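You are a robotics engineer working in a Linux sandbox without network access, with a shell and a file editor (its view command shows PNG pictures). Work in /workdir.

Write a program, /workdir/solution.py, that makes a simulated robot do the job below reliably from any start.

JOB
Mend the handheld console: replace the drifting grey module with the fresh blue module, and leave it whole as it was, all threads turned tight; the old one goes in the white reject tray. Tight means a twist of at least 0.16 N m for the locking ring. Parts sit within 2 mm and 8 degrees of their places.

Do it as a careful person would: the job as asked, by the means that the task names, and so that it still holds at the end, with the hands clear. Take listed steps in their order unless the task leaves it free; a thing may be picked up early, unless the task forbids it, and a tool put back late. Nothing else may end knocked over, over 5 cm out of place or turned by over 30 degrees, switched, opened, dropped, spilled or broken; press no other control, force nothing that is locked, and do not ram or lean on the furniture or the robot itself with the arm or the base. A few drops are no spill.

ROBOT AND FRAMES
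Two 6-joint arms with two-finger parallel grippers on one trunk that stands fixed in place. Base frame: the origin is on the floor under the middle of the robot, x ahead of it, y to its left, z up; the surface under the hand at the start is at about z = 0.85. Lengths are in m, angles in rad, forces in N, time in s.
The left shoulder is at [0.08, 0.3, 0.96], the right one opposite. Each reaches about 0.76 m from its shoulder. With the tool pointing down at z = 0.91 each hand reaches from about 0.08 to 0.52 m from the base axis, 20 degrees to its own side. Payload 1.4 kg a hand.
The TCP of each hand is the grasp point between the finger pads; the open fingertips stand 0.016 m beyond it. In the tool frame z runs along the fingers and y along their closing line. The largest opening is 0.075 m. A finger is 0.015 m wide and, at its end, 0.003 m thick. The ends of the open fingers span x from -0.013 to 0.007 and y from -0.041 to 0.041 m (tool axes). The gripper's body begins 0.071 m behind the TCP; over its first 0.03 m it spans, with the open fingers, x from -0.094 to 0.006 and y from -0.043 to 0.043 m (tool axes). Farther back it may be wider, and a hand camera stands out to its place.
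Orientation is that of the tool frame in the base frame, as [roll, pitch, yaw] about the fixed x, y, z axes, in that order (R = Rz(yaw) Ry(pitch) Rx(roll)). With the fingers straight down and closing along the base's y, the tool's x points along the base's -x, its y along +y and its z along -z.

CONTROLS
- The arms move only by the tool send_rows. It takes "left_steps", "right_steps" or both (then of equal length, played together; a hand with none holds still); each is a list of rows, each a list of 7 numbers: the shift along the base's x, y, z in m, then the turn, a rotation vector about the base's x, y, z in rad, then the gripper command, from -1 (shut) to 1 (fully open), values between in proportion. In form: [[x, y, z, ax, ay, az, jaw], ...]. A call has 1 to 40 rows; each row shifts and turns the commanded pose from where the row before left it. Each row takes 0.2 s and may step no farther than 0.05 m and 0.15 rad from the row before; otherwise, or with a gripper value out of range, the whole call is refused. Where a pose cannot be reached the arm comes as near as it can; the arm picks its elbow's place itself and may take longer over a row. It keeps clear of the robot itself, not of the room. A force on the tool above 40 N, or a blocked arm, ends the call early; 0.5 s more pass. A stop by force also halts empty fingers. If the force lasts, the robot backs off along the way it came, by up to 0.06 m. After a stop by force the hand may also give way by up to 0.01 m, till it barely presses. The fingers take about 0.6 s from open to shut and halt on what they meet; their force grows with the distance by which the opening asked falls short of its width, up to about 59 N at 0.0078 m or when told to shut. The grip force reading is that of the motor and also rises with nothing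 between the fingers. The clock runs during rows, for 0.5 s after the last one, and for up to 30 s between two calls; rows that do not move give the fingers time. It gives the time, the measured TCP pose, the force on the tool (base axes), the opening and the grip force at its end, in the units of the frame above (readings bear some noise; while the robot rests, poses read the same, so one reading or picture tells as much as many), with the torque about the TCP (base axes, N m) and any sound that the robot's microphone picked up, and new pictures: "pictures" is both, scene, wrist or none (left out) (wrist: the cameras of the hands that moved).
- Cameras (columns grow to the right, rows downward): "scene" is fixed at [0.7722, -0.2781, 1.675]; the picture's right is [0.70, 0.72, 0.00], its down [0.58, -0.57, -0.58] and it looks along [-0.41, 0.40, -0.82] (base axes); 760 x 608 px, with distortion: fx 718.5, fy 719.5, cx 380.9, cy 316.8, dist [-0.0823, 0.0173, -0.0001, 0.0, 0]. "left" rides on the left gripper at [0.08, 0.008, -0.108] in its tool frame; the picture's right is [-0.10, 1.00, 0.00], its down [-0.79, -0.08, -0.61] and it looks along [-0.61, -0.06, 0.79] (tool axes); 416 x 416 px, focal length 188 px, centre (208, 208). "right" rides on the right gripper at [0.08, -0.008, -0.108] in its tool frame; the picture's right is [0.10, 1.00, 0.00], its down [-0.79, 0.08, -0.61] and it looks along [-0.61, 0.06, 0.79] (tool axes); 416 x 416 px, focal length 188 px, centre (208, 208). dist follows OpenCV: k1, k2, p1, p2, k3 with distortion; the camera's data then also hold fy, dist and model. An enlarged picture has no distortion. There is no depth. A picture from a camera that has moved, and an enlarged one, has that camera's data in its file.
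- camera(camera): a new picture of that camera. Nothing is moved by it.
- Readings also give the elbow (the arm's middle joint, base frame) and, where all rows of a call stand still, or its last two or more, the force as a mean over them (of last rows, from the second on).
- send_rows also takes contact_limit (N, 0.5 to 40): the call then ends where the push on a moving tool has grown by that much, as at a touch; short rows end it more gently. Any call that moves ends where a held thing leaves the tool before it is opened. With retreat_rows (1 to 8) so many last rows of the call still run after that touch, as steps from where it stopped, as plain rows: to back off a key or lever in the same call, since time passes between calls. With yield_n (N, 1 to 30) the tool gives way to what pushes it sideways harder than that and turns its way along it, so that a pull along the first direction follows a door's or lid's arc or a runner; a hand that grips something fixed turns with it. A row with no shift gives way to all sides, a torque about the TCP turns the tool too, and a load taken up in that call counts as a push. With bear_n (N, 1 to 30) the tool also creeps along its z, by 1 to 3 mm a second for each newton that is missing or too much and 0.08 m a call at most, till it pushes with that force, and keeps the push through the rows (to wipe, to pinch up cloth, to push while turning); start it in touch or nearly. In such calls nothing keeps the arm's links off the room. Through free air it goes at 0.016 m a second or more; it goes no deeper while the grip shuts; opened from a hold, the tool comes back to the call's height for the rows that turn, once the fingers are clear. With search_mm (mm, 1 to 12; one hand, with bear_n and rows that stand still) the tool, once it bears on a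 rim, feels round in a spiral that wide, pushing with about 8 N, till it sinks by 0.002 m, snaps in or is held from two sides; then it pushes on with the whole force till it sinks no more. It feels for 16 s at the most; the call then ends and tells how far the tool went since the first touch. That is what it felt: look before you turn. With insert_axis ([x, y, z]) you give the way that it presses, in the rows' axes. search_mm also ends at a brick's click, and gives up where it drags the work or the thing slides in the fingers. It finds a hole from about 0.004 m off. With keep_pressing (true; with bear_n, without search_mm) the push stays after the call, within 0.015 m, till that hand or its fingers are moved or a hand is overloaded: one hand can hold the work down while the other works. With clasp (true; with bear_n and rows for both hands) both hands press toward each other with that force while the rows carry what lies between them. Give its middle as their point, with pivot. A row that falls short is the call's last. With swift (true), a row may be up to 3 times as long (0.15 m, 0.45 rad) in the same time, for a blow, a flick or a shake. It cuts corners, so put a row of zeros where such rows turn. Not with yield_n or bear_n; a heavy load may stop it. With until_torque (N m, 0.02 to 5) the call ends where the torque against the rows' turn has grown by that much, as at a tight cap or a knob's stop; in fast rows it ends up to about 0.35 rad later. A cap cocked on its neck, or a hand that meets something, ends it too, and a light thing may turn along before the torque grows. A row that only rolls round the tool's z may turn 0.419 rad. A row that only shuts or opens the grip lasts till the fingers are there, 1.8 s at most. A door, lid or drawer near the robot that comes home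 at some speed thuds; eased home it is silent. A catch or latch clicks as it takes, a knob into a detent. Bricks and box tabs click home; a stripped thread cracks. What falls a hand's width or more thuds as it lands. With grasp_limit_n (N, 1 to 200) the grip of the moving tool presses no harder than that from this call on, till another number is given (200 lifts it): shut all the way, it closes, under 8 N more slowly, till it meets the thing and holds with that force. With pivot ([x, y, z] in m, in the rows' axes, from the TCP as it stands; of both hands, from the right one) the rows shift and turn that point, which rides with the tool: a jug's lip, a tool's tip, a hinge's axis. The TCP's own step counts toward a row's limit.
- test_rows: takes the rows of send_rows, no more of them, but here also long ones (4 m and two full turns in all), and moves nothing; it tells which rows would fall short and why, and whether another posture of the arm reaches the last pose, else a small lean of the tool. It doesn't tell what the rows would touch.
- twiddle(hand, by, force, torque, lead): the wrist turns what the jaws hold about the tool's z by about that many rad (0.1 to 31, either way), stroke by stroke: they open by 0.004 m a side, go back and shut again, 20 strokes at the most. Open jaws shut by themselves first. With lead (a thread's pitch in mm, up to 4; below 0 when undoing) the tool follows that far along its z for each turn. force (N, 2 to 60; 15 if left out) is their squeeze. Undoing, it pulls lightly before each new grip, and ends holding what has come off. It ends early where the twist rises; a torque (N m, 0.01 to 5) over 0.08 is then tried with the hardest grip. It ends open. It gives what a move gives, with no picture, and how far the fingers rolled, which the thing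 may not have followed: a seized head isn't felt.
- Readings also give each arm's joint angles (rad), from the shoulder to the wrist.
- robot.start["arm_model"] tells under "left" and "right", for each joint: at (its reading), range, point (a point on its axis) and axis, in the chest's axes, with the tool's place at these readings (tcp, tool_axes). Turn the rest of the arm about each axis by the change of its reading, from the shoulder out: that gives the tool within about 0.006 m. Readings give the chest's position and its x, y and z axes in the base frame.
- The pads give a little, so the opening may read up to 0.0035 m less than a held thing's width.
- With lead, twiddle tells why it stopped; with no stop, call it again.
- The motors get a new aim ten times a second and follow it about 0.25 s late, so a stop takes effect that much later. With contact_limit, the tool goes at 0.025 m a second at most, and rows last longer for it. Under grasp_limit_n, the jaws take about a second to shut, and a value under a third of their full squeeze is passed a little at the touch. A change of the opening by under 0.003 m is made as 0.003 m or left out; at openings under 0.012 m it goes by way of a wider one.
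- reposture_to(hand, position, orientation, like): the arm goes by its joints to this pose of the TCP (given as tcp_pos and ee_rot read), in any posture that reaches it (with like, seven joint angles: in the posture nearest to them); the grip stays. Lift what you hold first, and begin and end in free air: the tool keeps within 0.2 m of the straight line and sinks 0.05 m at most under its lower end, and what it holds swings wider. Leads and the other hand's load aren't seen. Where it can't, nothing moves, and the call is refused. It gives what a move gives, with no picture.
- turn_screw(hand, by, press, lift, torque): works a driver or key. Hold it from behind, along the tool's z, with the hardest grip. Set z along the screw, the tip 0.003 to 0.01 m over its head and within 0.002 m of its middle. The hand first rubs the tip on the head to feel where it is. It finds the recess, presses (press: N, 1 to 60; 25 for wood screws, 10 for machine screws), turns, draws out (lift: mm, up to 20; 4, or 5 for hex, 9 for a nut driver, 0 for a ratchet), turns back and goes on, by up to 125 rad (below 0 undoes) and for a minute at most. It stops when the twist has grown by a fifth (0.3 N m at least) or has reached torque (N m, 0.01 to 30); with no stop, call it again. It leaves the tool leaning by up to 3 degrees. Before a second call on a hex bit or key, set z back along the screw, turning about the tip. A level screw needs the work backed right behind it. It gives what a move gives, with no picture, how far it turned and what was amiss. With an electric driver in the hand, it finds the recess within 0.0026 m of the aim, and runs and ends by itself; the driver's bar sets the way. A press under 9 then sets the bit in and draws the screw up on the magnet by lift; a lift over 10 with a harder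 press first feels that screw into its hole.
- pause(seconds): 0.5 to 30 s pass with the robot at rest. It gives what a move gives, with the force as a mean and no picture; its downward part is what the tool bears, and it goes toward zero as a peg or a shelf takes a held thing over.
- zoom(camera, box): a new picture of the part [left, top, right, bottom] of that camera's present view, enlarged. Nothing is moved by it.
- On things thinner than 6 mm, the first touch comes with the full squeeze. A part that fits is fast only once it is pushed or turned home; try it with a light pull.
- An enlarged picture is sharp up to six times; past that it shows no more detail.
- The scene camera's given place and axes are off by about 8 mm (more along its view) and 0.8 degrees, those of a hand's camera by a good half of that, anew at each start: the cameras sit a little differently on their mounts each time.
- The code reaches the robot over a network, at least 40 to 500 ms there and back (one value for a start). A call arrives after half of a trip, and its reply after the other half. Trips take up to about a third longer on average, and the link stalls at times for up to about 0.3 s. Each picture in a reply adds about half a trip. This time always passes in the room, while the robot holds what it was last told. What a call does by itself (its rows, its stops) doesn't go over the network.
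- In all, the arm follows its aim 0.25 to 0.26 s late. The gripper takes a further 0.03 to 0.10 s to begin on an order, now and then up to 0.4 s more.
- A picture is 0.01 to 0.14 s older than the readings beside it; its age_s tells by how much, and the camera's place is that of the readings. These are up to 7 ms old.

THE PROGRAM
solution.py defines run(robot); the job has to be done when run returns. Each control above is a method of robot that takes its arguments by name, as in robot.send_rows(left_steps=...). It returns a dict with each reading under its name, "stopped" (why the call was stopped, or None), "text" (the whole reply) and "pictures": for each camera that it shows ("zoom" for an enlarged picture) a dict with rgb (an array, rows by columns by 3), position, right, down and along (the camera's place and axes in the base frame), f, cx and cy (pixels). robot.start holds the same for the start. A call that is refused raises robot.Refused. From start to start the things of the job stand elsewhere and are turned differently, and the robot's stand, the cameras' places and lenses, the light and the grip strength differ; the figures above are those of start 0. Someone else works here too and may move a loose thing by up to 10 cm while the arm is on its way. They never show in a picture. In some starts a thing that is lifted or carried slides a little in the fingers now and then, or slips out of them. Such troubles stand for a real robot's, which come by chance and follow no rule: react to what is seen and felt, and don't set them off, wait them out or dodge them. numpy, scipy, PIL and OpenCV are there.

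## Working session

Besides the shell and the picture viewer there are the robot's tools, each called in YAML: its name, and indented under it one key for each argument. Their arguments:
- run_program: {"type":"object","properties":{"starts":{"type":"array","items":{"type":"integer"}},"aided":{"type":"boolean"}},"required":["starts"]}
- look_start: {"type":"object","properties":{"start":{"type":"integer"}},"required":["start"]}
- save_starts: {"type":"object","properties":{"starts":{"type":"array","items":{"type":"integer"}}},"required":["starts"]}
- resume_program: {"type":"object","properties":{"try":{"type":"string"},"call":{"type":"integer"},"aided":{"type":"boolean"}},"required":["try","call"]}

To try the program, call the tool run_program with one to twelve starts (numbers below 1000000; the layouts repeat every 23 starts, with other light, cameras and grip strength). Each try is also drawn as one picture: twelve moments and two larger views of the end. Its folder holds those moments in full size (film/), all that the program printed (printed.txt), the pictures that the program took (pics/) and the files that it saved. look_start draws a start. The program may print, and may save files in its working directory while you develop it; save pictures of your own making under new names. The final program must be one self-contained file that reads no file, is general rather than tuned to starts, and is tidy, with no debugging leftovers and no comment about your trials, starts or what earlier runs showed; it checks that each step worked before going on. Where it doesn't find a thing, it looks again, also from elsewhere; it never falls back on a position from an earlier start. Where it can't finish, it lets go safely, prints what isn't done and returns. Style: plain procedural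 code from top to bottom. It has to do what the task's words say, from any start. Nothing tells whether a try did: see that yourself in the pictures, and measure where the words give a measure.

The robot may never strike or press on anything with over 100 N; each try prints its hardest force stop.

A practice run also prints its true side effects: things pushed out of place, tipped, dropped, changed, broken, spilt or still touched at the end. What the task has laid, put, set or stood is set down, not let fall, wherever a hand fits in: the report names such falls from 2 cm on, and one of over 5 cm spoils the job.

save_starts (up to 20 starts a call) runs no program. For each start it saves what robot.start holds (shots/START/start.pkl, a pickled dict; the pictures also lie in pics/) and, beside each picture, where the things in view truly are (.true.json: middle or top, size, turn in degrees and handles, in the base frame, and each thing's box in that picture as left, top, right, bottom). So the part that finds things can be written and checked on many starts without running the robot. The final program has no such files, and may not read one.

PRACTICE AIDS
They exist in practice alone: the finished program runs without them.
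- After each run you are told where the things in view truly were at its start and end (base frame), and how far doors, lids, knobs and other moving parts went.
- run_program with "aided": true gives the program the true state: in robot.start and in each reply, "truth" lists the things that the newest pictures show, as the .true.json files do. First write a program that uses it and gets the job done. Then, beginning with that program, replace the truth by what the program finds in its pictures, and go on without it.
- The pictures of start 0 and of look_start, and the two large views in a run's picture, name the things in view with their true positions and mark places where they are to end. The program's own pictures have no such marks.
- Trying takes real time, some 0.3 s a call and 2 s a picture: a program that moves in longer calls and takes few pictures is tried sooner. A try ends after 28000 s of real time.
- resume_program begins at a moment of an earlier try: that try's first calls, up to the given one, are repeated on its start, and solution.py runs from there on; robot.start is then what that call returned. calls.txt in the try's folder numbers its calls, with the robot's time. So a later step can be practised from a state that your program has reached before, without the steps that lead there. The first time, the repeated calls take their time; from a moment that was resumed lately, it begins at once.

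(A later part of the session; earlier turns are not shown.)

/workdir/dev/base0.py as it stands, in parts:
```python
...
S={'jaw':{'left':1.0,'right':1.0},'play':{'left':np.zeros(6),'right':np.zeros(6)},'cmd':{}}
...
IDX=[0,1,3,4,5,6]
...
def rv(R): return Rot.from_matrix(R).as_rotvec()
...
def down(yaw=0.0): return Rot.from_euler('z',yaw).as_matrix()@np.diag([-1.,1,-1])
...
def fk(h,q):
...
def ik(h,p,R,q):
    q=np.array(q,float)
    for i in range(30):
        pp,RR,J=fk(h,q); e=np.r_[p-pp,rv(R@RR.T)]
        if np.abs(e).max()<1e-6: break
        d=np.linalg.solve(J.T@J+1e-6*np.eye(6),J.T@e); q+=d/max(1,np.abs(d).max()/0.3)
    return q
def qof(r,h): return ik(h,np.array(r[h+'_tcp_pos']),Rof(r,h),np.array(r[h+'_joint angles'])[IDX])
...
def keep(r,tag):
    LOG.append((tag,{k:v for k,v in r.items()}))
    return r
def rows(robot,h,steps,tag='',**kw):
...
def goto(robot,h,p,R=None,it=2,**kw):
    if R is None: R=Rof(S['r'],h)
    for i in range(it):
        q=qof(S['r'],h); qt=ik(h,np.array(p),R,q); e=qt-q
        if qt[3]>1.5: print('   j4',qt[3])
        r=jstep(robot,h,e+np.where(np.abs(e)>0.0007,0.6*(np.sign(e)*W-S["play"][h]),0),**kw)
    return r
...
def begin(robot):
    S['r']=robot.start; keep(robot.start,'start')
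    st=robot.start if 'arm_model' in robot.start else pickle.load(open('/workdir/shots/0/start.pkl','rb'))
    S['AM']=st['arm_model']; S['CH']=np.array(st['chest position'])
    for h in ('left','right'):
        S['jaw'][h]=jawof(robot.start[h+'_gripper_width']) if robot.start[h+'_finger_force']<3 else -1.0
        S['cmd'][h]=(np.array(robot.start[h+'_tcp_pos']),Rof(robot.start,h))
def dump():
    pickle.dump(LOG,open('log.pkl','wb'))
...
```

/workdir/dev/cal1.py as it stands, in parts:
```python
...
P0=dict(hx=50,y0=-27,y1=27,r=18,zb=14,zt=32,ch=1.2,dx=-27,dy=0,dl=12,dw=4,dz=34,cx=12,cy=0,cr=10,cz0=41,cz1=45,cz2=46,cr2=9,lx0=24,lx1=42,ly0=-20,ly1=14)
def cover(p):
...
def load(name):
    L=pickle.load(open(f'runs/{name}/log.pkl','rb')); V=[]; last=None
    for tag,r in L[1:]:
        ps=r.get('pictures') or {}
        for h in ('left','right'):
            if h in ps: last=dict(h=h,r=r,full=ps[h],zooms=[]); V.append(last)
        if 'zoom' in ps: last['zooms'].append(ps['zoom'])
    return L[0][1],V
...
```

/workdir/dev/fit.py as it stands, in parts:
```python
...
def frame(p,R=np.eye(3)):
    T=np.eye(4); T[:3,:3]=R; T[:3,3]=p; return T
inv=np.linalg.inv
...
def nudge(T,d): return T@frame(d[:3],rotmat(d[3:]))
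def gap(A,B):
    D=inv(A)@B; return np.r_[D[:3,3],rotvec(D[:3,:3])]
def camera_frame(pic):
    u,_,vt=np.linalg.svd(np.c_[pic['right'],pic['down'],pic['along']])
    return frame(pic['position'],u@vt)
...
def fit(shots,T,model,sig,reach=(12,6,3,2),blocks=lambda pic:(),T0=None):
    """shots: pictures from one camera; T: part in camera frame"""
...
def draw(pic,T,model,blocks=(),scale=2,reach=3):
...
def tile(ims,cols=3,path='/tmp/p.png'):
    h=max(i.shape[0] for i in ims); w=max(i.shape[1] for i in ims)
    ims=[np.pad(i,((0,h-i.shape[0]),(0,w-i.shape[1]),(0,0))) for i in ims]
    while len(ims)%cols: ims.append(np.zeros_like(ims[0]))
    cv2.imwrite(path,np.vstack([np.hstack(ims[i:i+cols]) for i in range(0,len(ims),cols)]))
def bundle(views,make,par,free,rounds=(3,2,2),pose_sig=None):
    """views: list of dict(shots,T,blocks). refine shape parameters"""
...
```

View /tmp/p.png

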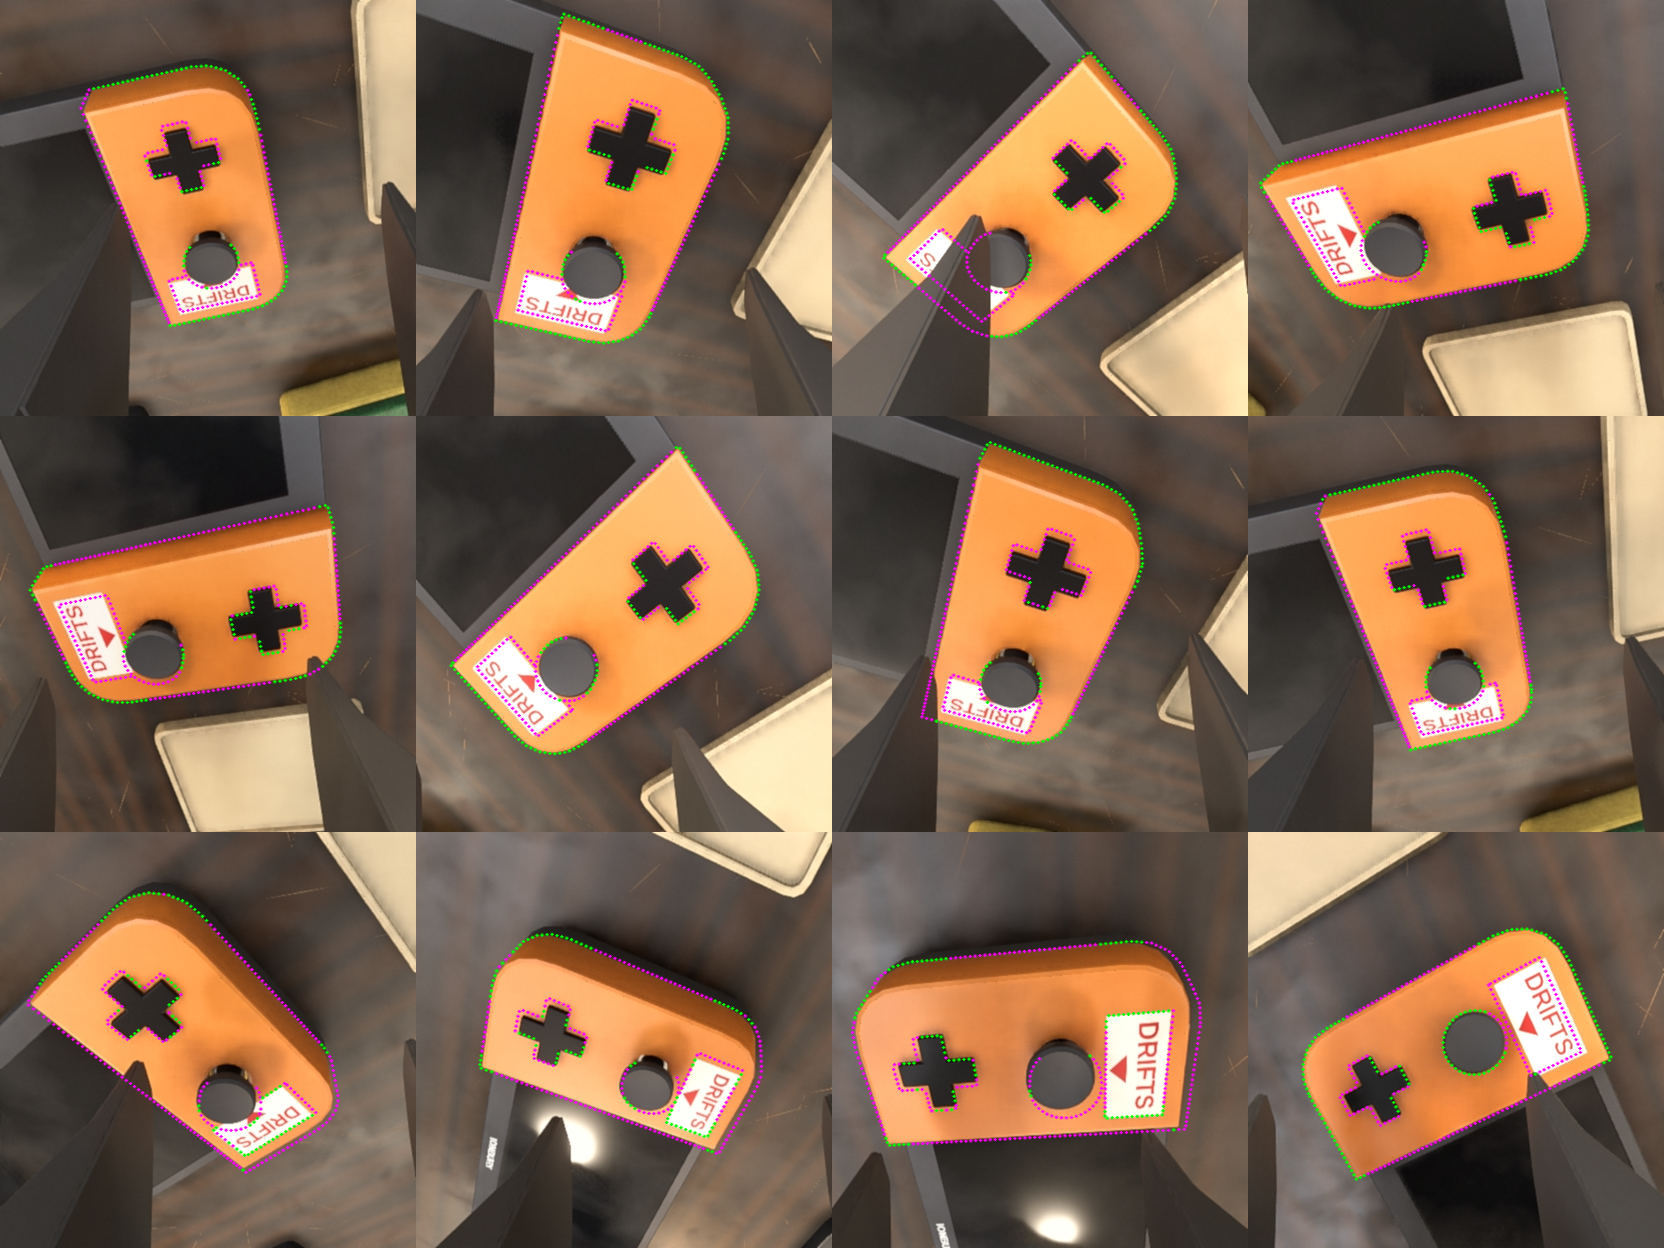

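```bash
cd /workdir; cat > dev/cal2.py <<'E'
import sys; sys.path.insert(0,'dev')
from cal1 import *
W=frame([0.42,0.111,0.85])
views=[]
for name in ('014_start0','014_start23','014_start5','014_start16'):
    st,V=load(name)
    for v in V:
        if v['h']!='left' or v['r']['left_gripper_width']<0.07: continue
        pic=v['zooms'][0]
        if pic['f']>600: continue
        T=inv(camera_frame(pic))@W
        T,q,A=fit([pic],T,cover(P0),[.01]*3+[.1]*3,reach=(40,30,20,12,6,3,2))
        if q>0.45: views.append(dict(shots=[pic],T=T,r=v['r'],name=name,full=v['full']))
        else: print('lost',name,q)
free=[k for k in P0 if k not in ('hx','zt','y1')]
free.remove('cx'); free+=['cx']
par=bundle(views,cover,P0,free,rounds=(5,3,2,2))
pickle.dump((par,[(v['name'],v['T'],v['q'],{k:x for k,x in v['r'].items() if k not in('pictures','truth')},camera_frame(v['shots'][0])) for v in views]),open('dev/cal2.pkl','wb'))
tile([draw(v['shots'][0],v['T'],cover(par),scale=1) for v in views[::4][:12]],4)
E
time python3 dev/cal2.py
```

```text
rc 5 median|r| 0.346 q [0.64 0.66 0.58 0.65 0.67 0.64 0.62 0.64 0.56 0.65 0.66 0.67 0.52 0.62 0.61 0.62 0.65 0.62 0.68 0.59 0.62 0.68 0.6  0.61 0.58 0.59 0.67 0.66 0.69 0.64 0.71 0.66 0.65
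 0.62 0.64 0.67 0.56 0.63 0.64 0.67 0.64 0.67 0.64 0.67 0.65 0.62 0.6  0.56 0.67 0.58 0.59 0.71]
rc 3 median|r| 0.285 q [0.9  0.89 0.73 0.85 0.86 0.89 0.91 0.92 0.79 0.85 0.83 0.94 0.8  0.79 0.85 0.82 0.82 0.86 0.86 0.83 0.89 0.83 0.83 0.83 0.82 0.75 0.95 0.9  0.85 0.88 0.81 0.83 0.9
 0.82 0.9  0.83 0.7  0.83 0.94 0.91 0.84 0.84 0.85 0.85 0.92 0.89 0.85 0.8  0.85 0.75 0.87 0.86]
rc 2 median|r| 0.256 q [0.91 0.97 0.82 0.93 0.88 1.   0.88 0.92 0.85 0.89 0.96 0.98 0.89 0.79 0.93 0.95 0.89 0.91 0.92 0.83 0.98 0.99 0.89 0.91 0.91 0.82 0.98 0.93 0.97 0.96 0.88 0.9  1.
 0.88 0.98 0.97 0.76 0.9  0.93 0.93 0.92 0.93 0.94 0.89 0.99 1.   0.88 0.81 0.95 0.83 0.95 0.98]
rc 2 median|r| 0.245 q [0.99 1.   0.84 0.99 0.78 1.   0.95 1.   0.95 0.95 1.   0.98 0.96 0.91 0.95 0.96 0.95 0.92 1.   0.89 0.99 0.99 0.96 0.99 0.96 0.9  0.99 0.95 0.97 0.96 0.83 0.97 1.
 0.91 0.99 0.99 0.86 0.99 0.99 0.99 1.   1.   0.99 0.94 0.99 1.   0.96 0.88 0.99 0.92 0.95 1.  ]
{'y0': ((-26.93), 0.02), 'r': ((17.84), 0.04), 'zb': ((11.71), 0.06), 'ch': ((0.84), 0.04), 'dx': ((-25.96), 0.02), 'dy': ((-0.23), 0.02), 'dl': ((11.16), 0.01), 'dw': ((3.24), 0.01), 'dz': ((33.33), 0.06), 'cy': ((-0.2), 0.02), 'cr': ((9.86), 0.02), 'cz0': ((39.56), 0.1), 'cz1': ((43.01), 0.07), 'cz2': ((43.02), 0.23), 'cr2': ((9.83), 0.16), 'lx0': ((25.61), 0.03), 'lx1': ((43.8), 0.03), 'ly0': ((-21.12), 0.03), 'ly1': ((12.91), 0.03), 'cx': ((11.89), 0.03)}
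real	0m14.274s
user	0m13.868s
sys	0m0.474s
```

View /tmp/p.png

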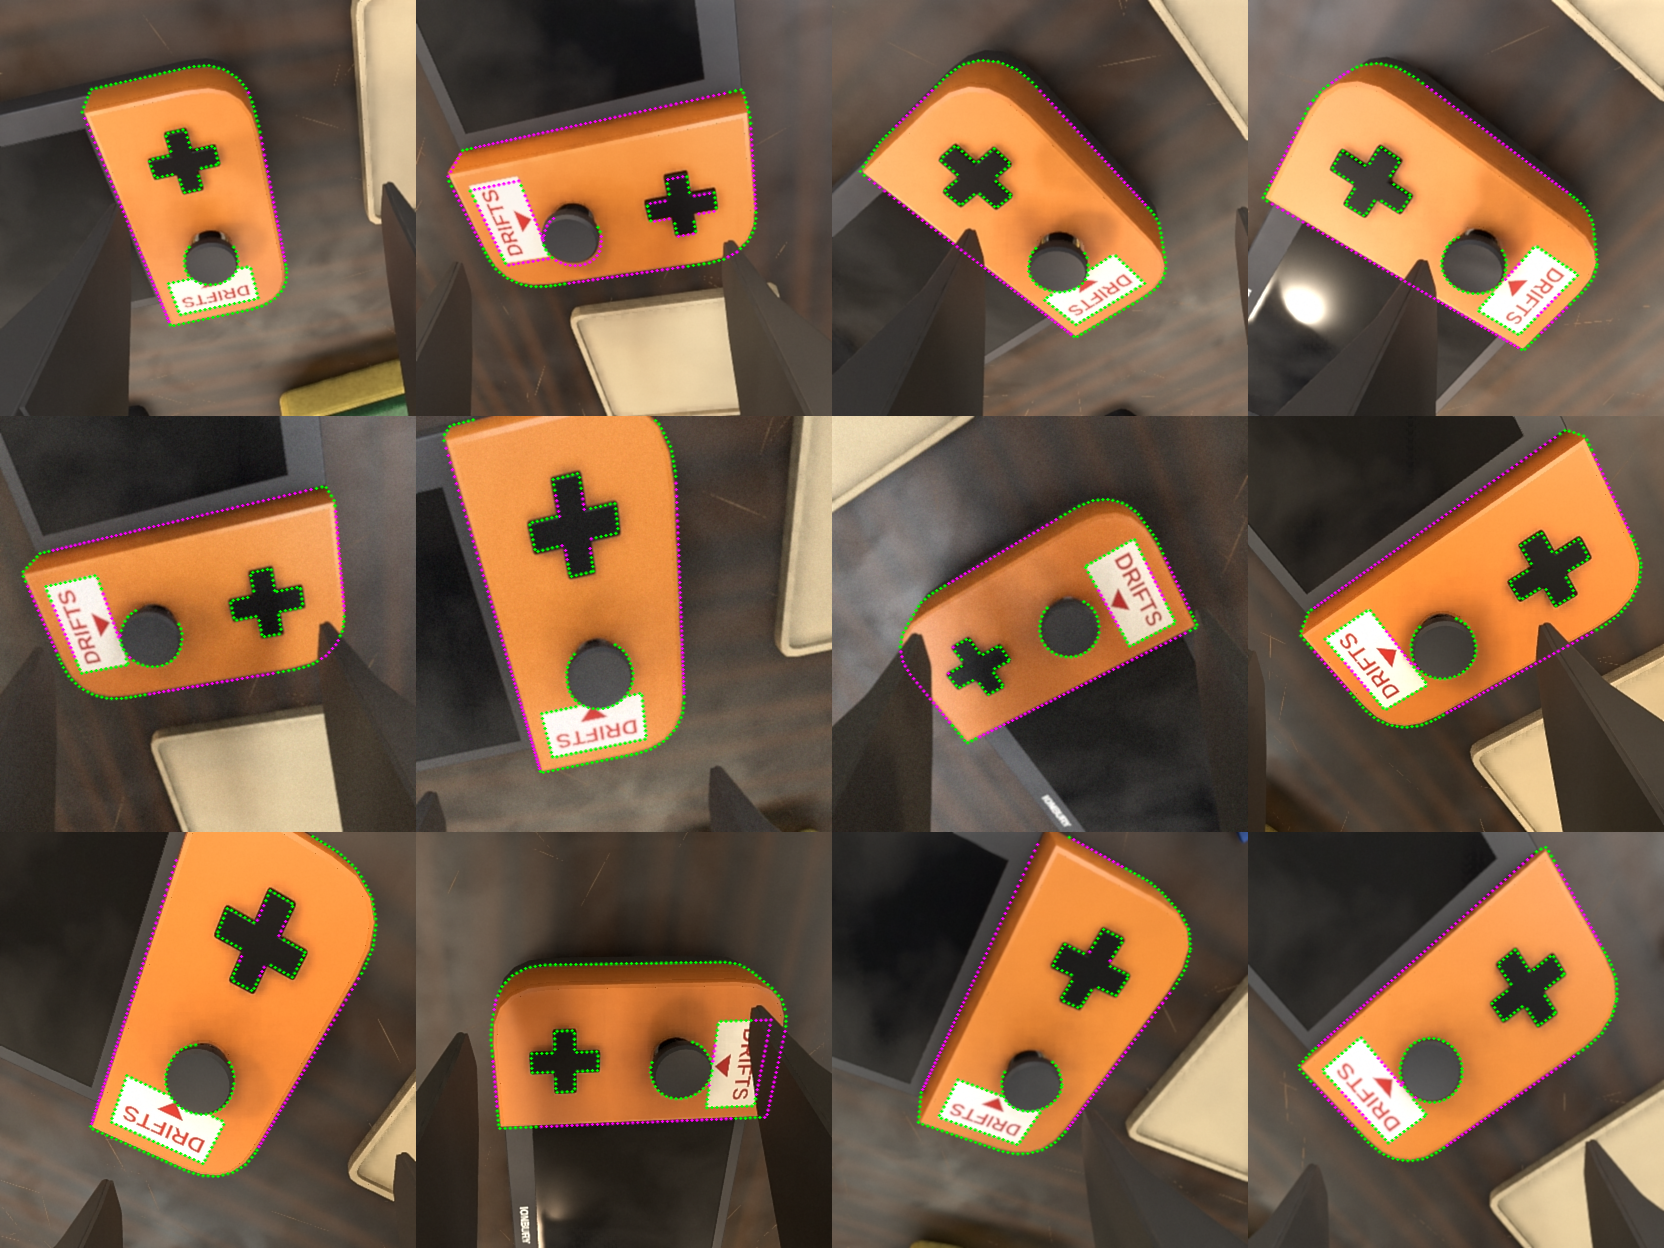

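```bash
cd /workdir; cat > dev/cal3.py <<'E'
import sys; sys.path.insert(0,'dev')
from fit import *
import pickle
from scipy.optimize import least_squares
np.set_printoptions(precision=2,suppress=True,linewidth=190)
par,views=pickle.load(open('dev/cal2.pkl','rb'))
exec(open('dev/base0.py').read())
np.set_printoptions(precision=2,suppress=True,linewidth=190)
W=frame([0.42,0.111,0.852])
for name in ('014_start0','014_start23','014_start5','014_start16'):
    st=pickle.load(open(f'runs/{name}/log.pkl','rb'))[0][1]
    S['AM']=st['arm_model']; S['CH']=np.array(st['chest position'])
    vs=[v for v in views if v[0]==name]
    D=[]; qp=qof(st,'left')
    for _,T,q,r,C in vs:
        qq=qof(r,'left'); p,R,J=fk('left',qq); D.append((qq,inv(frame(p,R))@C,T,J,np.sign(qq-qp))); qp=qq
    print(name,S['CH'],'mount',D[0][1][:3,3]*1000, np.std([d[1][:3,3] for d in D],0)*1000)
    def res(x,mode):
        o=[]
        for qq,M,T,J,sg in D:
            dq=x[:6].copy()
            if 'b' in mode: dq=dq+x[18:24]*sg
            p,R,_=fk('left',qq+dq)
            Wp=frame(p,R)@nudge(M,x[6:12])@T
            g=gap(nudge(W,x[12:18]) if 'w' in mode else W,Wp@frame([0,0,0.0]))
            g[:3]+=np.cross(g[3:],[0,0,0.03])
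            o.append(g/[.0003,.0003,.0003,.004,.004,.002])
        return np.r_[np.concatenate(o),x/np.r_[[.05]*6,[.005]*3,[.01]*3,[.005]*3,[.01]*3,[.01]*6]]
    for mode in ('','w','b','wb'):
        s=least_squares(res,np.zeros(24),args=(mode,),x_scale=1e-3)
        e=s.fun[:-24].reshape(-1,6)*[.3,.3,.3,4,4,2]
        print(' ',mode.ljust(2),'rms',np.sqrt((e**2).mean(0)),'dq',s.x[:6]*1e3,'mnt',s.x[6:12]*1e3,'w',s.x[12:18]*1e3 if 'w' in mode else '','b',s.x[18:]*1e3 if 'b' in mode else '')
E
python3 dev/cal3.py
```

```text
014_start0 [ 0.   -0.    0.96] mount [  80.17    8.26 -107.82] [0.27 0.24 0.19]
     rms [ 1.04  1.18  0.65 11.15  8.01  3.57] dq [  2.6   26.84 -46.8   46.17   4.24 -79.83] mnt [ 2.63 -2.93 -2.55 -1.91 -4.87 -2.18] w  b 
  w  rms [ 0.73  0.59  0.48 10.6   5.43  3.47] dq [  1.4    9.89  -0.19  30.82  -5.51 -76.28] mnt [ 2.28 -1.61 -5.26 -6.36 -5.62 -1.56] w [-8.48  1.53 -1.31 -6.87 10.14  4.27] b 
  b  rms [ 0.8   0.75  0.55 10.65  6.2   1.68] dq [  2.98  34.35 -48.92  45.09   4.75 -79.86] mnt [ 3.03 -1.93 -4.75 -3.63 -5.93 -2.58] w  b [-3.63  0.17  2.07 -1.   -1.85  0.17]
  wb rms [ 0.44  0.45  0.32 10.1   4.71  1.87] dq [ -1.42  21.01 -17.69  44.12  -4.58 -82.14] mnt [ 2.41 -0.65 -6.49 -6.51 -5.89 -1.76] w [-7.65  2.81  0.24 -3.29 16.25  1.69] b [-3.58  0.25  1.01 -1.04 -3.25  0.39]
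014_start23 [-0.    0.    0.96] mount [  79.86    7.89 -107.78] [0.23 0.27 0.16]
     rms [ 0.53  1.03  0.9   5.75 10.28  4.26] dq [ -2.61  24.43 -15.72  17.57  -0.42 -85.1 ] mnt [ 0.71  5.35 -0.46  5.59 -0.09  4.43] w  b 
  w  rms [0.35 0.64 0.54 7.15 7.28 4.55] dq [ -7.1   13.11  -0.03  31.77 -10.56 -88.33] mnt [ 0.64  4.02  0.1  -0.5  -0.23  3.58] w [-7.66  2.98 -0.01 -4.24 14.45  1.21] b 
  b  rms [0.46 0.6  0.72 6.4  9.02 3.08] dq [ -2.23  27.8  -17.55  17.82  -1.02 -84.6 ] mnt [ 1.03  5.67 -1.42  4.39 -0.6   4.37] w  b [-2.04 -1.99 -0.4  -0.76  0.66  1.66]
  wb rms [0.29 0.28 0.42 6.57 6.91 3.28] dq [ -5.57  14.28  -3.08  29.7  -14.58 -84.7 ] mnt [ 1.08  3.96 -0.09  0.48 -0.1   4.02] w [-6.97  1.33  0.23 -9.14 13.22  3.14] b [-2.38 -0.84 -0.13 -0.7  -1.13  1.53]
014_start5 [ 0.   -0.    0.96] mount [  79.45    7.55 -107.4 ] [0.24 0.25 0.2 ]
     rms [0.69 0.92 0.74 5.83 5.07 2.78] dq [-0.52  8.61 -9.54 15.13 22.19 41.77] mnt [-5.83  2.19  6.45  9.47  1.85  1.8 ] w  b 
  w  rms [0.5  0.64 0.58 5.29 2.93 2.95] dq [  0.72 -10.83  12.72  20.7   16.74  46.02] mnt [-5.74  2.68  5.8   6.31  1.77  1.05] w [-6.89  1.33  3.13 -4.28  5.46  3.32] b 
  b  rms [0.49 0.55 0.38 4.88 3.74 1.83] dq [ 0.27 15.08 -9.51 12.01 22.75 42.18] mnt [-5.68  3.34  4.2   7.89  0.72  2.12] w  b [-2.98 -1.27  0.77 -0.07 -1.54 -1.12]
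  wb rms [0.35 0.4  0.4  4.89 3.15 1.66] dq [ 4.    2.47 10.32 10.64 18.33 50.68] mnt [-5.47  3.44  4.4   6.56  0.49  1.58] w [-5.15 -0.43  0.05 -3.29  5.63  4.66] b [-2.82 -1.34 -0.61 -0.35 -2.09 -0.81]
014_start16 [ 0.   -0.    0.96] mount [  80.03    8.34 -107.87] [0.19 0.33 0.17]
     rms [0.76 0.54 0.61 9.24 7.04 3.8 ] dq [  2.35 -15.82  31.79 -34.94  -4.15  10.2 ] mnt [ 0.55  3.89 -3.73  2.88  4.27  2.27] w  b 
  w  rms [0.61 0.44 0.3  7.5  6.21 3.41] dq [ -0.39 -12.12  11.87 -30.39 -11.56   8.16] mnt [ 0.45  4.76 -3.77  7.48  5.54  2.39] w [  3.68  -2.66   3.8  -11.75   0.05   1.04] b 
  b  rms [0.49 0.48 0.55 8.82 6.47 2.52] dq [  2.19 -18.26  36.78 -39.23  -4.14   9.89] mnt [ 0.25  4.35 -3.84  3.28  4.19  2.58] w  b [-2.16 -0.93 -2.5  -1.44 -1.94  0.68]
  wb rms [0.25 0.27 0.23 7.23 5.27 2.28] dq [ -3.95  -6.51   1.06 -23.95  -9.91   2.06] mnt [ 0.14  4.57 -3.36  6.95  4.55  3.07] w [ 5.44 -1.39  3.9  -9.44  0.06 -2.27] b [-2.29 -0.36 -0.09 -1.08 -1.58  0.59]
```

```bash
cd /workdir
cat > dev/e3.py <<'E'
show=lambda *a,**k:None
def jrows(robot,h,dqs,tag):
    p,R=S['cmd'][h]; qc=ik(h,p,R,qof(S['r'],h)); st=[]
    for dq in dqs:
        p2,R2,_=fk(h,qc+dq); st.append(np.r_[p2-p,rv(R2@R.T),S['jaw'][h]]); p,R=p2,R2
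    return rows(robot,h,st,tag)
def run(robot):
    begin(robot); h='left'
    rng=np.random.default_rng(1)
    goto(robot,h,[0.43,0.11,0.96],down(0.7),it=2)
    sg=np.array([1,1,-1,1,1,1.])
    for s in [1]*14+[-1]*20+[1]*14:
        jrows(robot,h,[s*sg*0.003],'ramp')
    for i in range(3): keep(robot.pause(seconds=3),'pause')
    for name,amps,rep in (('none',[],1),('a',np.linspace(2,0.4,12),1),('b',np.linspace(2,0.4,12),2),('c',np.linspace(3,0.5,24),1),('d',np.linspace(1.6,0.6,18),2)):
        for k in range(6):
            d=rng.normal(0,0.03,6)*[1,1,1,0.3,1,1]
            jrows(robot,h,[d/2,d],'away')
            seq=[-d/2,-d]
            for i,a in enumerate(amps): seq+=[-d+(-1)**i*a*W*sg]*rep
            jrows(robot,h,seq+[-d],'dither_'+name)
    dump()
E
cat dev/base0.py dev/e3.py > solution.py
```

```text
(no output)
```

run_program:
  starts: [0,5]

```text
start 0: the program ran to its end; ended at 241 s after 113 calls; force stops 0; side effects: none; picture: runs/015_start0/film.png
truly, at the start (base frame, m): fresh blue module middle [0.521, 0.292, 0.861], turned 77.0 degrees; console grip cover middle [0.42, 0.111, 0.874], turned -90.0 degrees; console thumb cap middle [0.432, 0.111, 0.887], turned -90.0 degrees; white reject tray top [0.41, -0.185, 0.854], turned -90.0 degrees; spares tray middle [0.41, 0.225, 0.853], turned -90.0 degrees; white reject tray middle [0.41, -0.185, 0.853], turned -90.0 degrees; rubber stamp middle [0.615, 0.335, 0.889], turned -90.0 degrees; board brush middle [0.595, -0.2, 0.867], turned -10.0 degrees; repair ticket middle [0.587, 0.45, 0.85], turned -90.0 degrees; sponge middle [0.6, 0.17, 0.866]; handheld console middle [0.42, 0.02, 0.873], turned -90.0 degrees; ink pad middle [0.7, 0.445, 0.858], turned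 -90.0 degrees; flux-stained main board middle [0.613, -0.05, 0.854], turned -90.0 degrees; scrap tray middle [0.72, 0.25, 0.867], turned -90.0 degrees; worn joystick module middle [0.723, 0.272, 0.863], turned -90.0 degrees; new joystick module middle [0.696, 0.16, 0.863], turned -90.0 degrees
truly, at the end (base frame, m): fresh blue module middle [0.521, 0.292, 0.861], turned 77.0 degrees; console grip cover middle [0.42, 0.111, 0.874], turned -90.0 degrees; console thumb cap middle [0.432, 0.111, 0.887], turned -90.0 degrees; white reject tray top [0.41, -0.185, 0.854], turned -90.0 degrees; white reject tray middle [0.41, -0.185, 0.853], turned -90.0 degrees; handheld console middle [0.42, 0.02, 0.873], turned -90.0 degrees; spares tray middle [0.41, 0.225, 0.853], turned -90.0 degrees; sponge middle [0.6, 0.17, 0.866]; board brush middle [0.595, -0.2, 0.867], turned -10.0 degrees; flux-stained main board middle [0.613, -0.05, 0.854], turned -90.0 degrees; new joystick module middle [0.696, 0.122, 0.863], turned -90.0 degrees; new joystick module middle [0.696, 0.084, 0.863], turned -90.0 degrees; new joystick module middle [0.696, 0.16, 0.863], turned -90.0 degrees; board tray middle [0.655, -0.05, 0.856], turned -90.0 degrees; rubber stamp middle [0.615, 0.335, 0.889], turned -90.0 degrees; parts tray middle [0.72, 0.12, 0.861], turned -90.0 degrees

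start 5: the program ran to its end; ended at 239 s after 113 calls; force stops 0; side effects: none; picture: runs/015_start5/film.png
truly, at the start (base frame, m): fresh blue module middle [0.453, 0.316, 0.861], turned -101.0 degrees; console grip cover middle [0.42, 0.111, 0.874], turned -90.0 degrees; console thumb cap middle [0.432, 0.111, 0.887], turned -90.0 degrees; white reject tray top [0.41, -0.185, 0.854], turned -90.0 degrees; spares tray middle [0.41, 0.225, 0.853], turned -90.0 degrees; white reject tray middle [0.41, -0.185, 0.853], turned -90.0 degrees; rubber stamp middle [0.615, 0.335, 0.889], turned -90.0 degrees; board brush middle [0.595, -0.2, 0.867], turned -10.0 degrees; sponge middle [0.6, 0.17, 0.866]; handheld console middle [0.42, 0.02, 0.873], turned -90.0 degrees; flux-stained main board middle [0.613, -0.05, 0.854], turned -90.0 degrees; board tray middle [0.655, -0.05, 0.856], turned -90.0 degrees; new joystick module middle [0.696, 0.084, 0.863], turned -90.0 degrees; parts tray middle [0.72, 0.12, 0.861], turned -90.0 degrees; new thumb cap middle [0.742, 0.16, 0.861], turned -90.0 degrees; new thumb cap middle [0.742, 0.122, 0.861], turned -90.0 degrees
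truly, at the end (base frame, m): fresh blue module middle [0.453, 0.316, 0.861], turned -101.0 degrees; console grip cover middle [0.42, 0.111, 0.874], turned -90.0 degrees; console thumb cap middle [0.432, 0.111, 0.887], turned -90.0 degrees; white reject tray top [0.41, -0.185, 0.854], turned -90.0 degrees; white reject tray middle [0.41, -0.185, 0.853], turned -90.0 degrees; handheld console middle [0.42, 0.02, 0.873], turned -90.0 degrees; spares tray middle [0.41, 0.225, 0.853], turned -90.0 degrees; sponge middle [0.6, 0.17, 0.866]; board brush middle [0.595, -0.2, 0.867], turned -10.0 degrees; flux-stained main board middle [0.613, -0.05, 0.854], turned -90.0 degrees; new joystick module middle [0.696, 0.084, 0.863], turned -90.0 degrees; board tray middle [0.655, -0.05, 0.856], turned -90.0 degrees; rubber stamp middle [0.615, 0.335, 0.889], turned -90.0 degrees; parts tray middle [0.72, 0.12, 0.861], turned -90.0 degrees; unsoldered main board middle [0.701, -0.05, 0.854], turned -90.0 degrees; new thumb cap middle [0.742, 0.122, 0.861], turned -90.0 degrees
```

```bash
cd /workdir; cat > dev/a3.py <<'E'
import sys; sys.path.insert(0,'dev')
exec(open('dev/base0.py').read())
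np.set_printoptions(precision=1,suppress=True,linewidth=190)
for name in sys.argv[1:]:
    L=pickle.load(open(f'runs/{name}/log.pkl','rb')); st=L[0][1]
    S['AM']=st['arm_model']; S['CH']=np.array(st['chest position'])
    G={}; n=0
    for tag,r in L[1:]:
        q=qof(r,'left')
        if 'cmd' in r: p,R=r['cmd']['left']; qc=ik('left',p,R,q)
        if tag in('ramp','pause'):
            n+=1
            if n%2==0 or tag=='pause': print(tag,(qc-q)*1e3,(np.array(r['left_tcp_pos'])-p)*1e3,r['left_ft_force'])
        if tag.startswith('dither'): G.setdefault(tag,[]).append(np.r_[(qc-q)*1e3,(np.array(r['left_tcp_pos'])-p)*1e3,r['left_ft_force']])
    for k,v in G.items(): print(k,'mean',np.mean(v,0),'sd',np.std(v,0))
E
python3 dev/a3.py 015_start0 015_start5
```

```text
ramp [  5.6  13.1 -13.5   2.4   3.9   4.6] [-1.3  2.5  2.2] [-5.2, 2.9, -2.5]
ramp [  5.8  18.2 -18.3  10.4   5.5   8.8] [-0.6  2.1  3. ] [-0.5, 0.6, 1.0]
ramp [  1.8  14.9 -14.9   6.9   3.4   5.6] [-1.3  0.9  2.5] [-3.3, 1.4, -0.6]
ramp [ 1.8  7.6  0.3 -1.5  2.   0.2] [-0.   0.5  3.2] [-0.7, 0.5, -0.1]
ramp [ 4.7 11.1 -3.2 -3.1  1.   3.8] [-0.5  2.2  3.8] [-5.2, 2.8, -2.5]
ramp [  5.7   2.1   8.3 -12.    6.7   5.6] [-0.5  1.7  3.3] [-7.9, 4.3, -2.5]
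ramp [ 6.7 10.9 -1.7 -1.3  7.9  9.4] [0.  1.8 4.2] [-3.1, 2.1, -2.1]
ramp [ 0.5  4.6  4.8 -7.5  1.9  3.2] [-0.8  0.3  3.2] [-2.7, 2.1, -1.1]
ramp [-1.1 -5.3  8.  -4.  -2.9 -1.2] [ 0.6 -0.3 -0.3] [4.6, -2.3, 1.9]
ramp [-5.2 -8.8  3.6 -4.9 -7.9 -7.4] [-0.7 -0.7 -2.8] [0.6, -0.7, 0.0]
ramp [ -4.3 -12.9   6.6  -5.8  -5.7  -8.1] [-0.4 -0.9 -3.7] [2.3, -2.1, -0.3]
ramp [ -4.1 -13.3  -0.3  -0.5 -10.9  -8.8] [-0.1 -0.  -5.7] [-1.1, -1.0, -0.7]
ramp [ -2.4 -18.8   7.3  -7.4  -7.9  -3.7] [-0.2  0.4 -5.9] [4.0, -2.0, 0.4]
ramp [ -5.1 -10.7  -3.5   0.9 -12.5  -6.3] [-0.5  0.  -5.5] [-0.4, -1.0, -0.5]
ramp [ -4.9 -15.6   0.3  -4.5 -11.   -8. ] [-1.   0.  -6.4] [0.4, -0.2, -1.2]
ramp [ -4.7 -14.6   6.1  -3.5 -13.1 -10.7] [ 0.6 -0.2 -4.8] [3.1, -1.3, 0.6]
ramp [ -5.3 -18.6   9.9  -7.2 -12.4  -6.2] [ 0.2 -0.4 -5.4] [4.1, -2.0, 1.2]
ramp [ -1.  -12.4   2.4  -1.6  -7.4  -2. ] [ 0.4  0.7 -4.6] [2.9, -0.4, 0.8]
ramp [ 3.7 -6.5 -5.   5.9 -1.4  4.7] [ 1.   1.6 -3.9] [4.2, -2.0, 1.5]
ramp [ 5.6  1.1 -0.8 -0.3  1.1 10.6] [0.5 2.3 0.3] [0.0, -1.0, 0.2]
ramp [ 1.5  4.2 -0.3 -0.   0.4  4.4] [0.1 0.7 1.6] [2.5, -0.1, 1.6]
ramp [ 3.1  8.9 -6.1  2.2  0.5  3.9] [-0.2  1.5  2.1] [3.7, -1.3, 1.5]
ramp [  4.8  12.8 -10.1   7.8   5.2   7.5] [0.2 1.3 2.8] [-4.0, 2.2, -1.6]
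ramp [ 4.1  6.7 -1.3  1.9  4.7  1.7] [0.7 0.8 2.5] [0.2, -0.1, 1.1]
pause [ 3.8  7.  -1.8  2.1  4.7  1.4] [0.6 0.7 2.5] [0.8, -0.3, 0.8]
pause [ 3.7  7.7 -3.7  3.3  4.7  1.3] [0.5 0.7 2.3] [0.0, 1.5, 0.4]
pause [ 3.   5.3 -0.1  0.4  3.8  2.5] [0.4 0.6 2.2] [1.0, 0.4, 1.5]
dither_none mean [ 1.4 -3.9  4.  -3.2 -8.1 -3.6  0.9  1.7 -0.8  0.1  0.  -0.1] sd [ 2.2  5.8 10.1  6.6  2.3  2.2  0.6  1.   4.2  2.9  1.5  0.8]
dither_a mean [ 0.3 -1.3 -4.5 -0.7 -1.9 -0.6 -0.8  0.8 -1.6  1.8 -0.5  0.2] sd [1.1 3.4 3.  2.4 0.9 1.6 0.6 0.4 1.2 1.3 0.3 0.7]
dither_b mean [ -1.9   9.5 -19.3   5.2  -2.2  -1.4  -2.7   0.7  -0.7   0.7  -0.1  -0.4] sd [1.  3.4 3.9 2.1 0.9 1.8 0.7 0.3 0.8 2.3 0.9 0.9]
dither_c mean [ -6.8  13.8 -19.9   5.1  -2.4  -4.6  -3.6  -1.2   0.8  -0.7   0.3  -0.3] sd [2.5 3.  4.  3.2 1.7 2.2 0.6 0.8 0.9 1.7 0.9 0.7]
dither_d mean [ -9.4  13.9 -29.4  13.6  -1.8  -6.3  -4.1  -2.3  -1.5  -0.9   0.2  -0.5] sd [1.8 2.4 5.3 4.1 2.2 0.9 0.6 0.3 0.5 1.7 0.6 0.8]
ramp [ 1.6 -4.5 -1.  -2.8  1.8  6.2] [-0.8  0.9 -1.9] [-1.8, 0.2, -1.2]
ramp [ 4.1 -0.9 -3.1 -0.1  4.7  3.8] [-0.2  1.2 -0.9] [-2.4, 1.9, -1.9]
ramp [ 3.3  5.3 -3.3 -2.2  4.   6.8] [-0.9  1.3  1.5] [-4.3, 1.8, -1.3]
ramp [ 4.2 13.  -6.4  4.9  9.7  7.8] [-0.1  0.4  3.9] [-2.3, 0.8, -0.1]
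ramp [ 6.1  6.5  5.7 -2.8  7.2  7.5] [1.  1.2 4.2] [-2.2, 2.0, -0.1]
ramp [ 5.4 11.1 -2.9 -1.  11.5  9.7] [-0.7  0.8  4.2] [-3.8, 2.3, -1.6]
ramp [ 5.7 11.8 -3.9 -0.9  9.4  2.7] [-0.4  1.1  4.1] [-1.8, 0.7, 0.1]
ramp [ 1.5  4.3  4.7 -6.1  4.3 -1.5] [-0.4  0.   3.1] [-0.5, 0.4, -1.0]
ramp [ -1.8  -0.6   8.8 -13.1  -2.6  -6.8] [-1.2  0.1  2. ] [-5.0, 1.5, -1.5]
ramp [ 0.9 -5.7  3.1 -3.9 -1.4  0.1] [-0.   0.7 -1.5] [-3.1, 1.3, -1.9]
ramp [ -3.2 -12.7  10.1  -9.5  -8.3  -6. ] [-0.1 -0.  -2.8] [1.6, -0.5, 0.2]
ramp [  0.8 -14.3   5.6  -2.1  -4.1  -6.7] [ 1.2  0.5 -4.5] [4.3, -3.2, 1.8]
ramp [ -2.6 -17.6   6.7  -4.9  -9.8  -4.1] [ 0.4  0.4 -5.7] [2.7, -2.2, -0.9]
ramp [ -4.4 -10.5  -5.4   5.6  -9.9  -8.8] [ 0.2 -0.5 -5.9] [3.3, -3.0, 0.8]
ramp [ -1.7 -17.6   3.7  -3.9  -6.6  -4.1] [ 0.   0.3 -6.3] [1.0, -1.2, 0.8]
ramp [ -2.4 -14.6   2.7  -0.2  -8.6  -7.9] [ 0.8 -0.  -5.5] [4.8, -2.3, 1.3]
ramp [ -4.4 -20.1   8.7  -7.7 -12.8  -9.8] [ 0.2  0.  -6.3] [-1.3, 0.8, -2.6]
ramp [ -0.4 -14.4   4.4  -2.1  -8.6  -4.8] [ 1.   0.9 -5. ] [2.3, -1.1, -0.4]
ramp [ 2.1 -9.  -0.6  3.5 -2.6 -0.3] [ 1.2  0.9 -3.9] [-0.3, 1.3, -1.5]
ramp [ 6.5 -3.8  5.8 -2.2  3.4  6.1] [1.5 1.8 0. ] [1.3, 0.6, 0.6]
ramp [ 6.3  1.4  2.  -1.9  7.   8.9] [0.5 1.6 1.3] [-5.2, 2.2, -2.0]
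ramp [ 6.2  8.9 -5.6  1.   8.   5.8] [-0.3  1.6  2.5] [-4.2, 2.1, -2.2]
ramp [  4.6  14.4 -11.3   8.2   7.7   7.2] [-0.1  0.9  3.2] [0.1, 0.1, -0.4]
ramp [ 9.2  9.6 -2.1 -0.  13.2 13.8] [0.2 2.  3.8] [-2.4, 2.6, -0.5]
pause [ 9.1  8.9 -0.9 -0.5 13.2 13.7] [0.3 1.9 3.8] [-3.1, 1.4, 0.1]
pause [ 8.1  8.5 -0.3 -0.7 13.2 12.7] [0.2 1.5 3.8] [-2.6, 1.4, -1.6]
pause [ 8.2  8.   0.5 -1.1 13.2 12.8] [0.3 1.5 3.8] [-3.0, 1.9, -1.3]
dither_none mean [ 2.6 -5.   3.2 -4.2 -4.4 -2.6  0.5  1.7 -1.3 -0.2  0.4 -0.6] sd [ 2.1 11.2  3.2  2.7  1.2  3.7  0.9  0.8  5.   1.8  0.9  1.3]
dither_a mean [ 0.3 -4.2  6.7 -5.8 -1.9  0.9  0.1  0.4 -0.1 -0.6  0.3 -0.5] sd [1.4 3.3 4.9 3.3 1.  0.9 0.4 0.5 0.7 1.6 0.9 0.8]
dither_b mean [ -0.8  -9.5  20.  -11.6  -3.4  -0.7   1.3  -0.3   0.9   2.1  -1.    0.9] sd [1.1 2.9 5.3 4.  1.  2.5 0.4 0.6 1.5 2.  1.1 1. ]
dither_c mean [  0.9 -11.2  18.5 -12.4  -4.6   3.4   1.1   0.8  -0.1   0.3  -0.4  -0. ] sd [1.2 2.3 4.9 4.2 0.6 2.1 0.6 0.5 1.1 2.6 1.2 1. ]
dither_d mean [  3.3 -10.4  13.1  -9.8  -4.7   4.3   1.1   2.   -1.1  -1.3   0.8  -0.8] sd [1.4 2.6 4.  3.7 2.4 1.5 0.7 0.5 0.5 3.7 1.7 2. ]
```

```bash
cd /workdir; cat > dev/a4.py <<'E'
import sys; sys.path.insert(0,'dev')
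exec(open('dev/base0.py').read())
np.set_printoptions(precision=1,suppress=True,linewidth=190)
for name in sys.argv[1:]:
    L=pickle.load(open(f'runs/{name}/log.pkl','rb')); st=L[0][1]
    S['AM']=st['arm_model']; S['CH']=np.array(st['chest position'])
    q0=None; n=0
    for tag,r in L[1:]:
        q=qof(r,'left'); qj=np.array(r['left_joint angles'])[IDX]
        if 'cmd' in r: p,R=r['cmd']['left']; qc=ik('left',p,R,q)
        if q0 is None and tag=='ramp': q0=qj; print(q0.round(3).tolist())
        if tag in('ramp','pause'):
            n+=1
            if n<26 or tag=='pause': print(tag,'%.1f'%r['clock'],'cmd',(qc-q0)*1e3,'read',((qj-q0)*1e3).round().astype(int),'ik-read',(q-qj)*1e3, 'rightp',np.array(r['right_tcp_pos'])*1e3)
E
python3 dev/a4.py 015_start0
```

```text
[0.382, 0.674, 1.002, 1.464, 1.576, 1.08]
ramp 4.2 cmd [  3.3  17.8 -21.   13.8   3.2   7.9] read [0 0 0 0 0 0] ik-read [-0.   0.7 -1.4  1.2 -0.2 -0.5] rightp [ 397.9 -301.3  884.5]
ramp 5.0 cmd [  6.3  20.8 -24.   16.8   6.2  10.9] read [ 0  8 -9 13  2  6] ik-read [ 0.6 -0.3 -1.5  1.4  0.3  0.3] rightp [ 397.9 -301.2  884.4]
ramp 5.9 cmd [  9.3  23.8 -27.   19.8   9.2  13.9] read [  5   8 -11  13   7   9] ik-read [ 0.5  0.6 -0.2  0.8 -1.6 -0.8] rightp [ 397.9 -301.2  884.4]
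ramp 6.7 cmd [ 12.3  26.8 -30.   22.8  12.2  16.9] read [  7   8 -11  13   7   9] ik-read [-0.5  0.6 -0.6 -0.6 -0.3 -0.9] rightp [ 397.9 -301.2  884.4]
ramp 7.6 cmd [ 15.3  29.8 -33.   25.8  15.2  19.9] read [ 12  15 -18  21  14  11] ik-read [ 1.1  1.7 -1.3  0.4  0.9  1. ] rightp [ 397.9 -301.2  884.4]
ramp 8.4 cmd [ 18.3  32.8 -36.   28.8  18.2  22.9] read [ 16  17 -19  21  14  16] ik-read [ 0.4  0.9 -2.   0.9  0.8  1.3] rightp [ 397.9 -301.2  884.4]
ramp 9.3 cmd [ 21.3  35.8 -39.   31.8  21.2  25.9] read [ 16  17 -19  21  14  16] ik-read [ 0.7  1.1 -2.4  1.1  0.8  1.5] rightp [ 397.9 -301.2  884.4]
ramp 10.2 cmd [ 24.3  38.8 -42.   34.8  24.2  28.9] read [ 23  29 -39  33  23  28] ik-read [-0.5  2.2 -3.3  3.4 -0.8  0.6] rightp [ 397.8 -301.3  884.4]
ramp 11.0 cmd [ 27.3  41.8 -45.   37.8  27.2  31.9] read [ 21  29 -40  35  21  28] ik-read [ 0.9  1.5 -1.1  0.9  1.2  0. ] rightp [ 397.8 -301.2  884.4]
ramp 11.9 cmd [ 30.3  44.8 -48.   40.8  30.2  34.9] read [ 26  35 -44  44  30  32] ik-read [-0.4 -1.2 -0.7 -0.  -0.7 -0.9] rightp [ 397.8 -301.2  884.4]
ramp 12.8 cmd [ 33.3  47.8 -51.   43.8  33.2  37.9] read [ 28  35 -46  42  30  34] ik-read [ 1.  -0.7  0.4 -0.3  0.1 -0.5] rightp [ 397.8 -301.2  884.4]
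ramp 13.6 cmd [ 36.3  50.8 -54.   46.8  36.2  40.9] read [ 30  47 -60  56  30  34] ik-read [ 0.6  1.7 -2.3  2.8 -0.5  1.2] rightp [ 397.8 -301.2  884.4]
ramp 14.5 cmd [ 39.3  53.8 -57.   49.8  39.2  43.9] read [ 35  49 -60  56  35  37] ik-read [ 0.7 -3.6  3.1 -2.7 -0.6  0.5] rightp [ 397.8 -301.2  884.4]
ramp 15.3 cmd [ 42.3  56.8 -60.   52.8  42.2  46.9] read [ 35  47 -60  56  35  37] ik-read [ 0.6 -1.   1.7 -1.9 -0.6  0.4] rightp [ 397.8 -301.2  884.4]
ramp 16.2 cmd [ 39.3  53.8 -57.   49.8  39.2  43.9] read [ 35  47 -60  56  35  37] ik-read [ 0.6 -1.   1.7 -1.9 -0.6  0.4] rightp [ 397.8 -301.2  884.4]
ramp 17.1 cmd [ 36.3  50.8 -54.   46.8  36.2  40.9] read [ 35  47 -60  56  35  37] ik-read [ 0.8 -0.8  1.3 -1.7 -0.7  0.7] rightp [ 397.8 -301.2  884.4]
ramp 17.9 cmd [ 33.3  47.8 -51.   43.8  33.2  37.9] read [ 33  49 -65  51  33  37] ik-read [ 0.7 -0.4  0.2  2.   0.1 -0.6] rightp [ 397.8 -301.2  884.4]
ramp 18.8 cmd [ 30.3  44.8 -48.   40.8  30.2  34.9] read [ 32  49 -53  44  33  35] ik-read [-0.6  1.2 -3.   0.8  0.1  1.1] rightp [ 397.8 -301.2  884.4]
ramp 19.6 cmd [ 27.3  41.8 -45.   37.8  27.2  31.9] read [ 30  49 -53  44  33  35] ik-read [ 0.5  0.2 -0.9 -0.3  0.1  0.3] rightp [ 397.8 -301.2  884.4]
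ramp 20.5 cmd [ 24.3  38.8 -42.   34.8  24.2  28.9] read [ 30  47 -44  39  33  35] ik-read [-0.5  0.6 -1.6  0.7 -0.8  1.2] rightp [ 397.8 -301.2  884.4]
ramp 21.3 cmd [ 21.3  35.8 -39.   31.8  21.2  25.9] read [ 25  49 -44  35  26  30] ik-read [-0.4 -0.7 -2.4  2.8 -1.2  1. ] rightp [ 397.8 -301.3  884.4]
ramp 22.2 cmd [ 18.3  32.8 -36.   28.8  18.2  22.9] read [ 23  47 -44  35  24  30] ik-read [-0.4 -1.2  1.5 -0.3 -0.1  0.9] rightp [ 397.8 -301.2  884.4]
ramp 23.1 cmd [ 15.3  29.8 -33.   25.8  15.2  19.9] read [ 18  40 -30  23  23  28] ik-read [ 0.1  0.1 -1.   0.4  0.6 -0.7] rightp [ 397.8 -301.2  884.4]
ramp 23.9 cmd [ 12.3  26.8 -30.   22.8  12.2  16.9] read [ 16  40 -30  23  23  27] ik-read [ 0.4  0.1  0.4  0.3  0.2 -1.3] rightp [ 397.8 -301.2  884.4]
ramp 24.8 cmd [  9.3  23.8 -27.   19.8   9.2  13.9] read [ 11  38 -30  23  17  16] ik-read [-0.5  1.1 -1.1  0.8 -1.2  0.5] rightp [ 397.8 -301.2  884.4]
pause 48.5 cmd [ 24.3  38.8 -42.   34.8  24.2  28.9] read [ 19  33 -40  32  19  27] ik-read [ 1.5 -1.2 -0.2  0.8  0.5  0.5] rightp [ 397.8 -301.2  884.4]
pause 52.2 cmd [ 24.3  38.8 -42.   34.8  24.2  28.9] read [ 19  33 -39  32  19  27] ik-read [ 1.6 -1.8  0.7 -0.5  0.5  0.6] rightp [ 397.8 -301.2  884.4]
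pause 55.8 cmd [ 24.3  38.8 -42.   34.8  24.2  28.9] read [ 21  33 -39  32  19  27] ik-read [ 0.3  0.6 -2.9  2.5  1.5 -0.6] rightp [ 397.8 -301.2  884.4]
```

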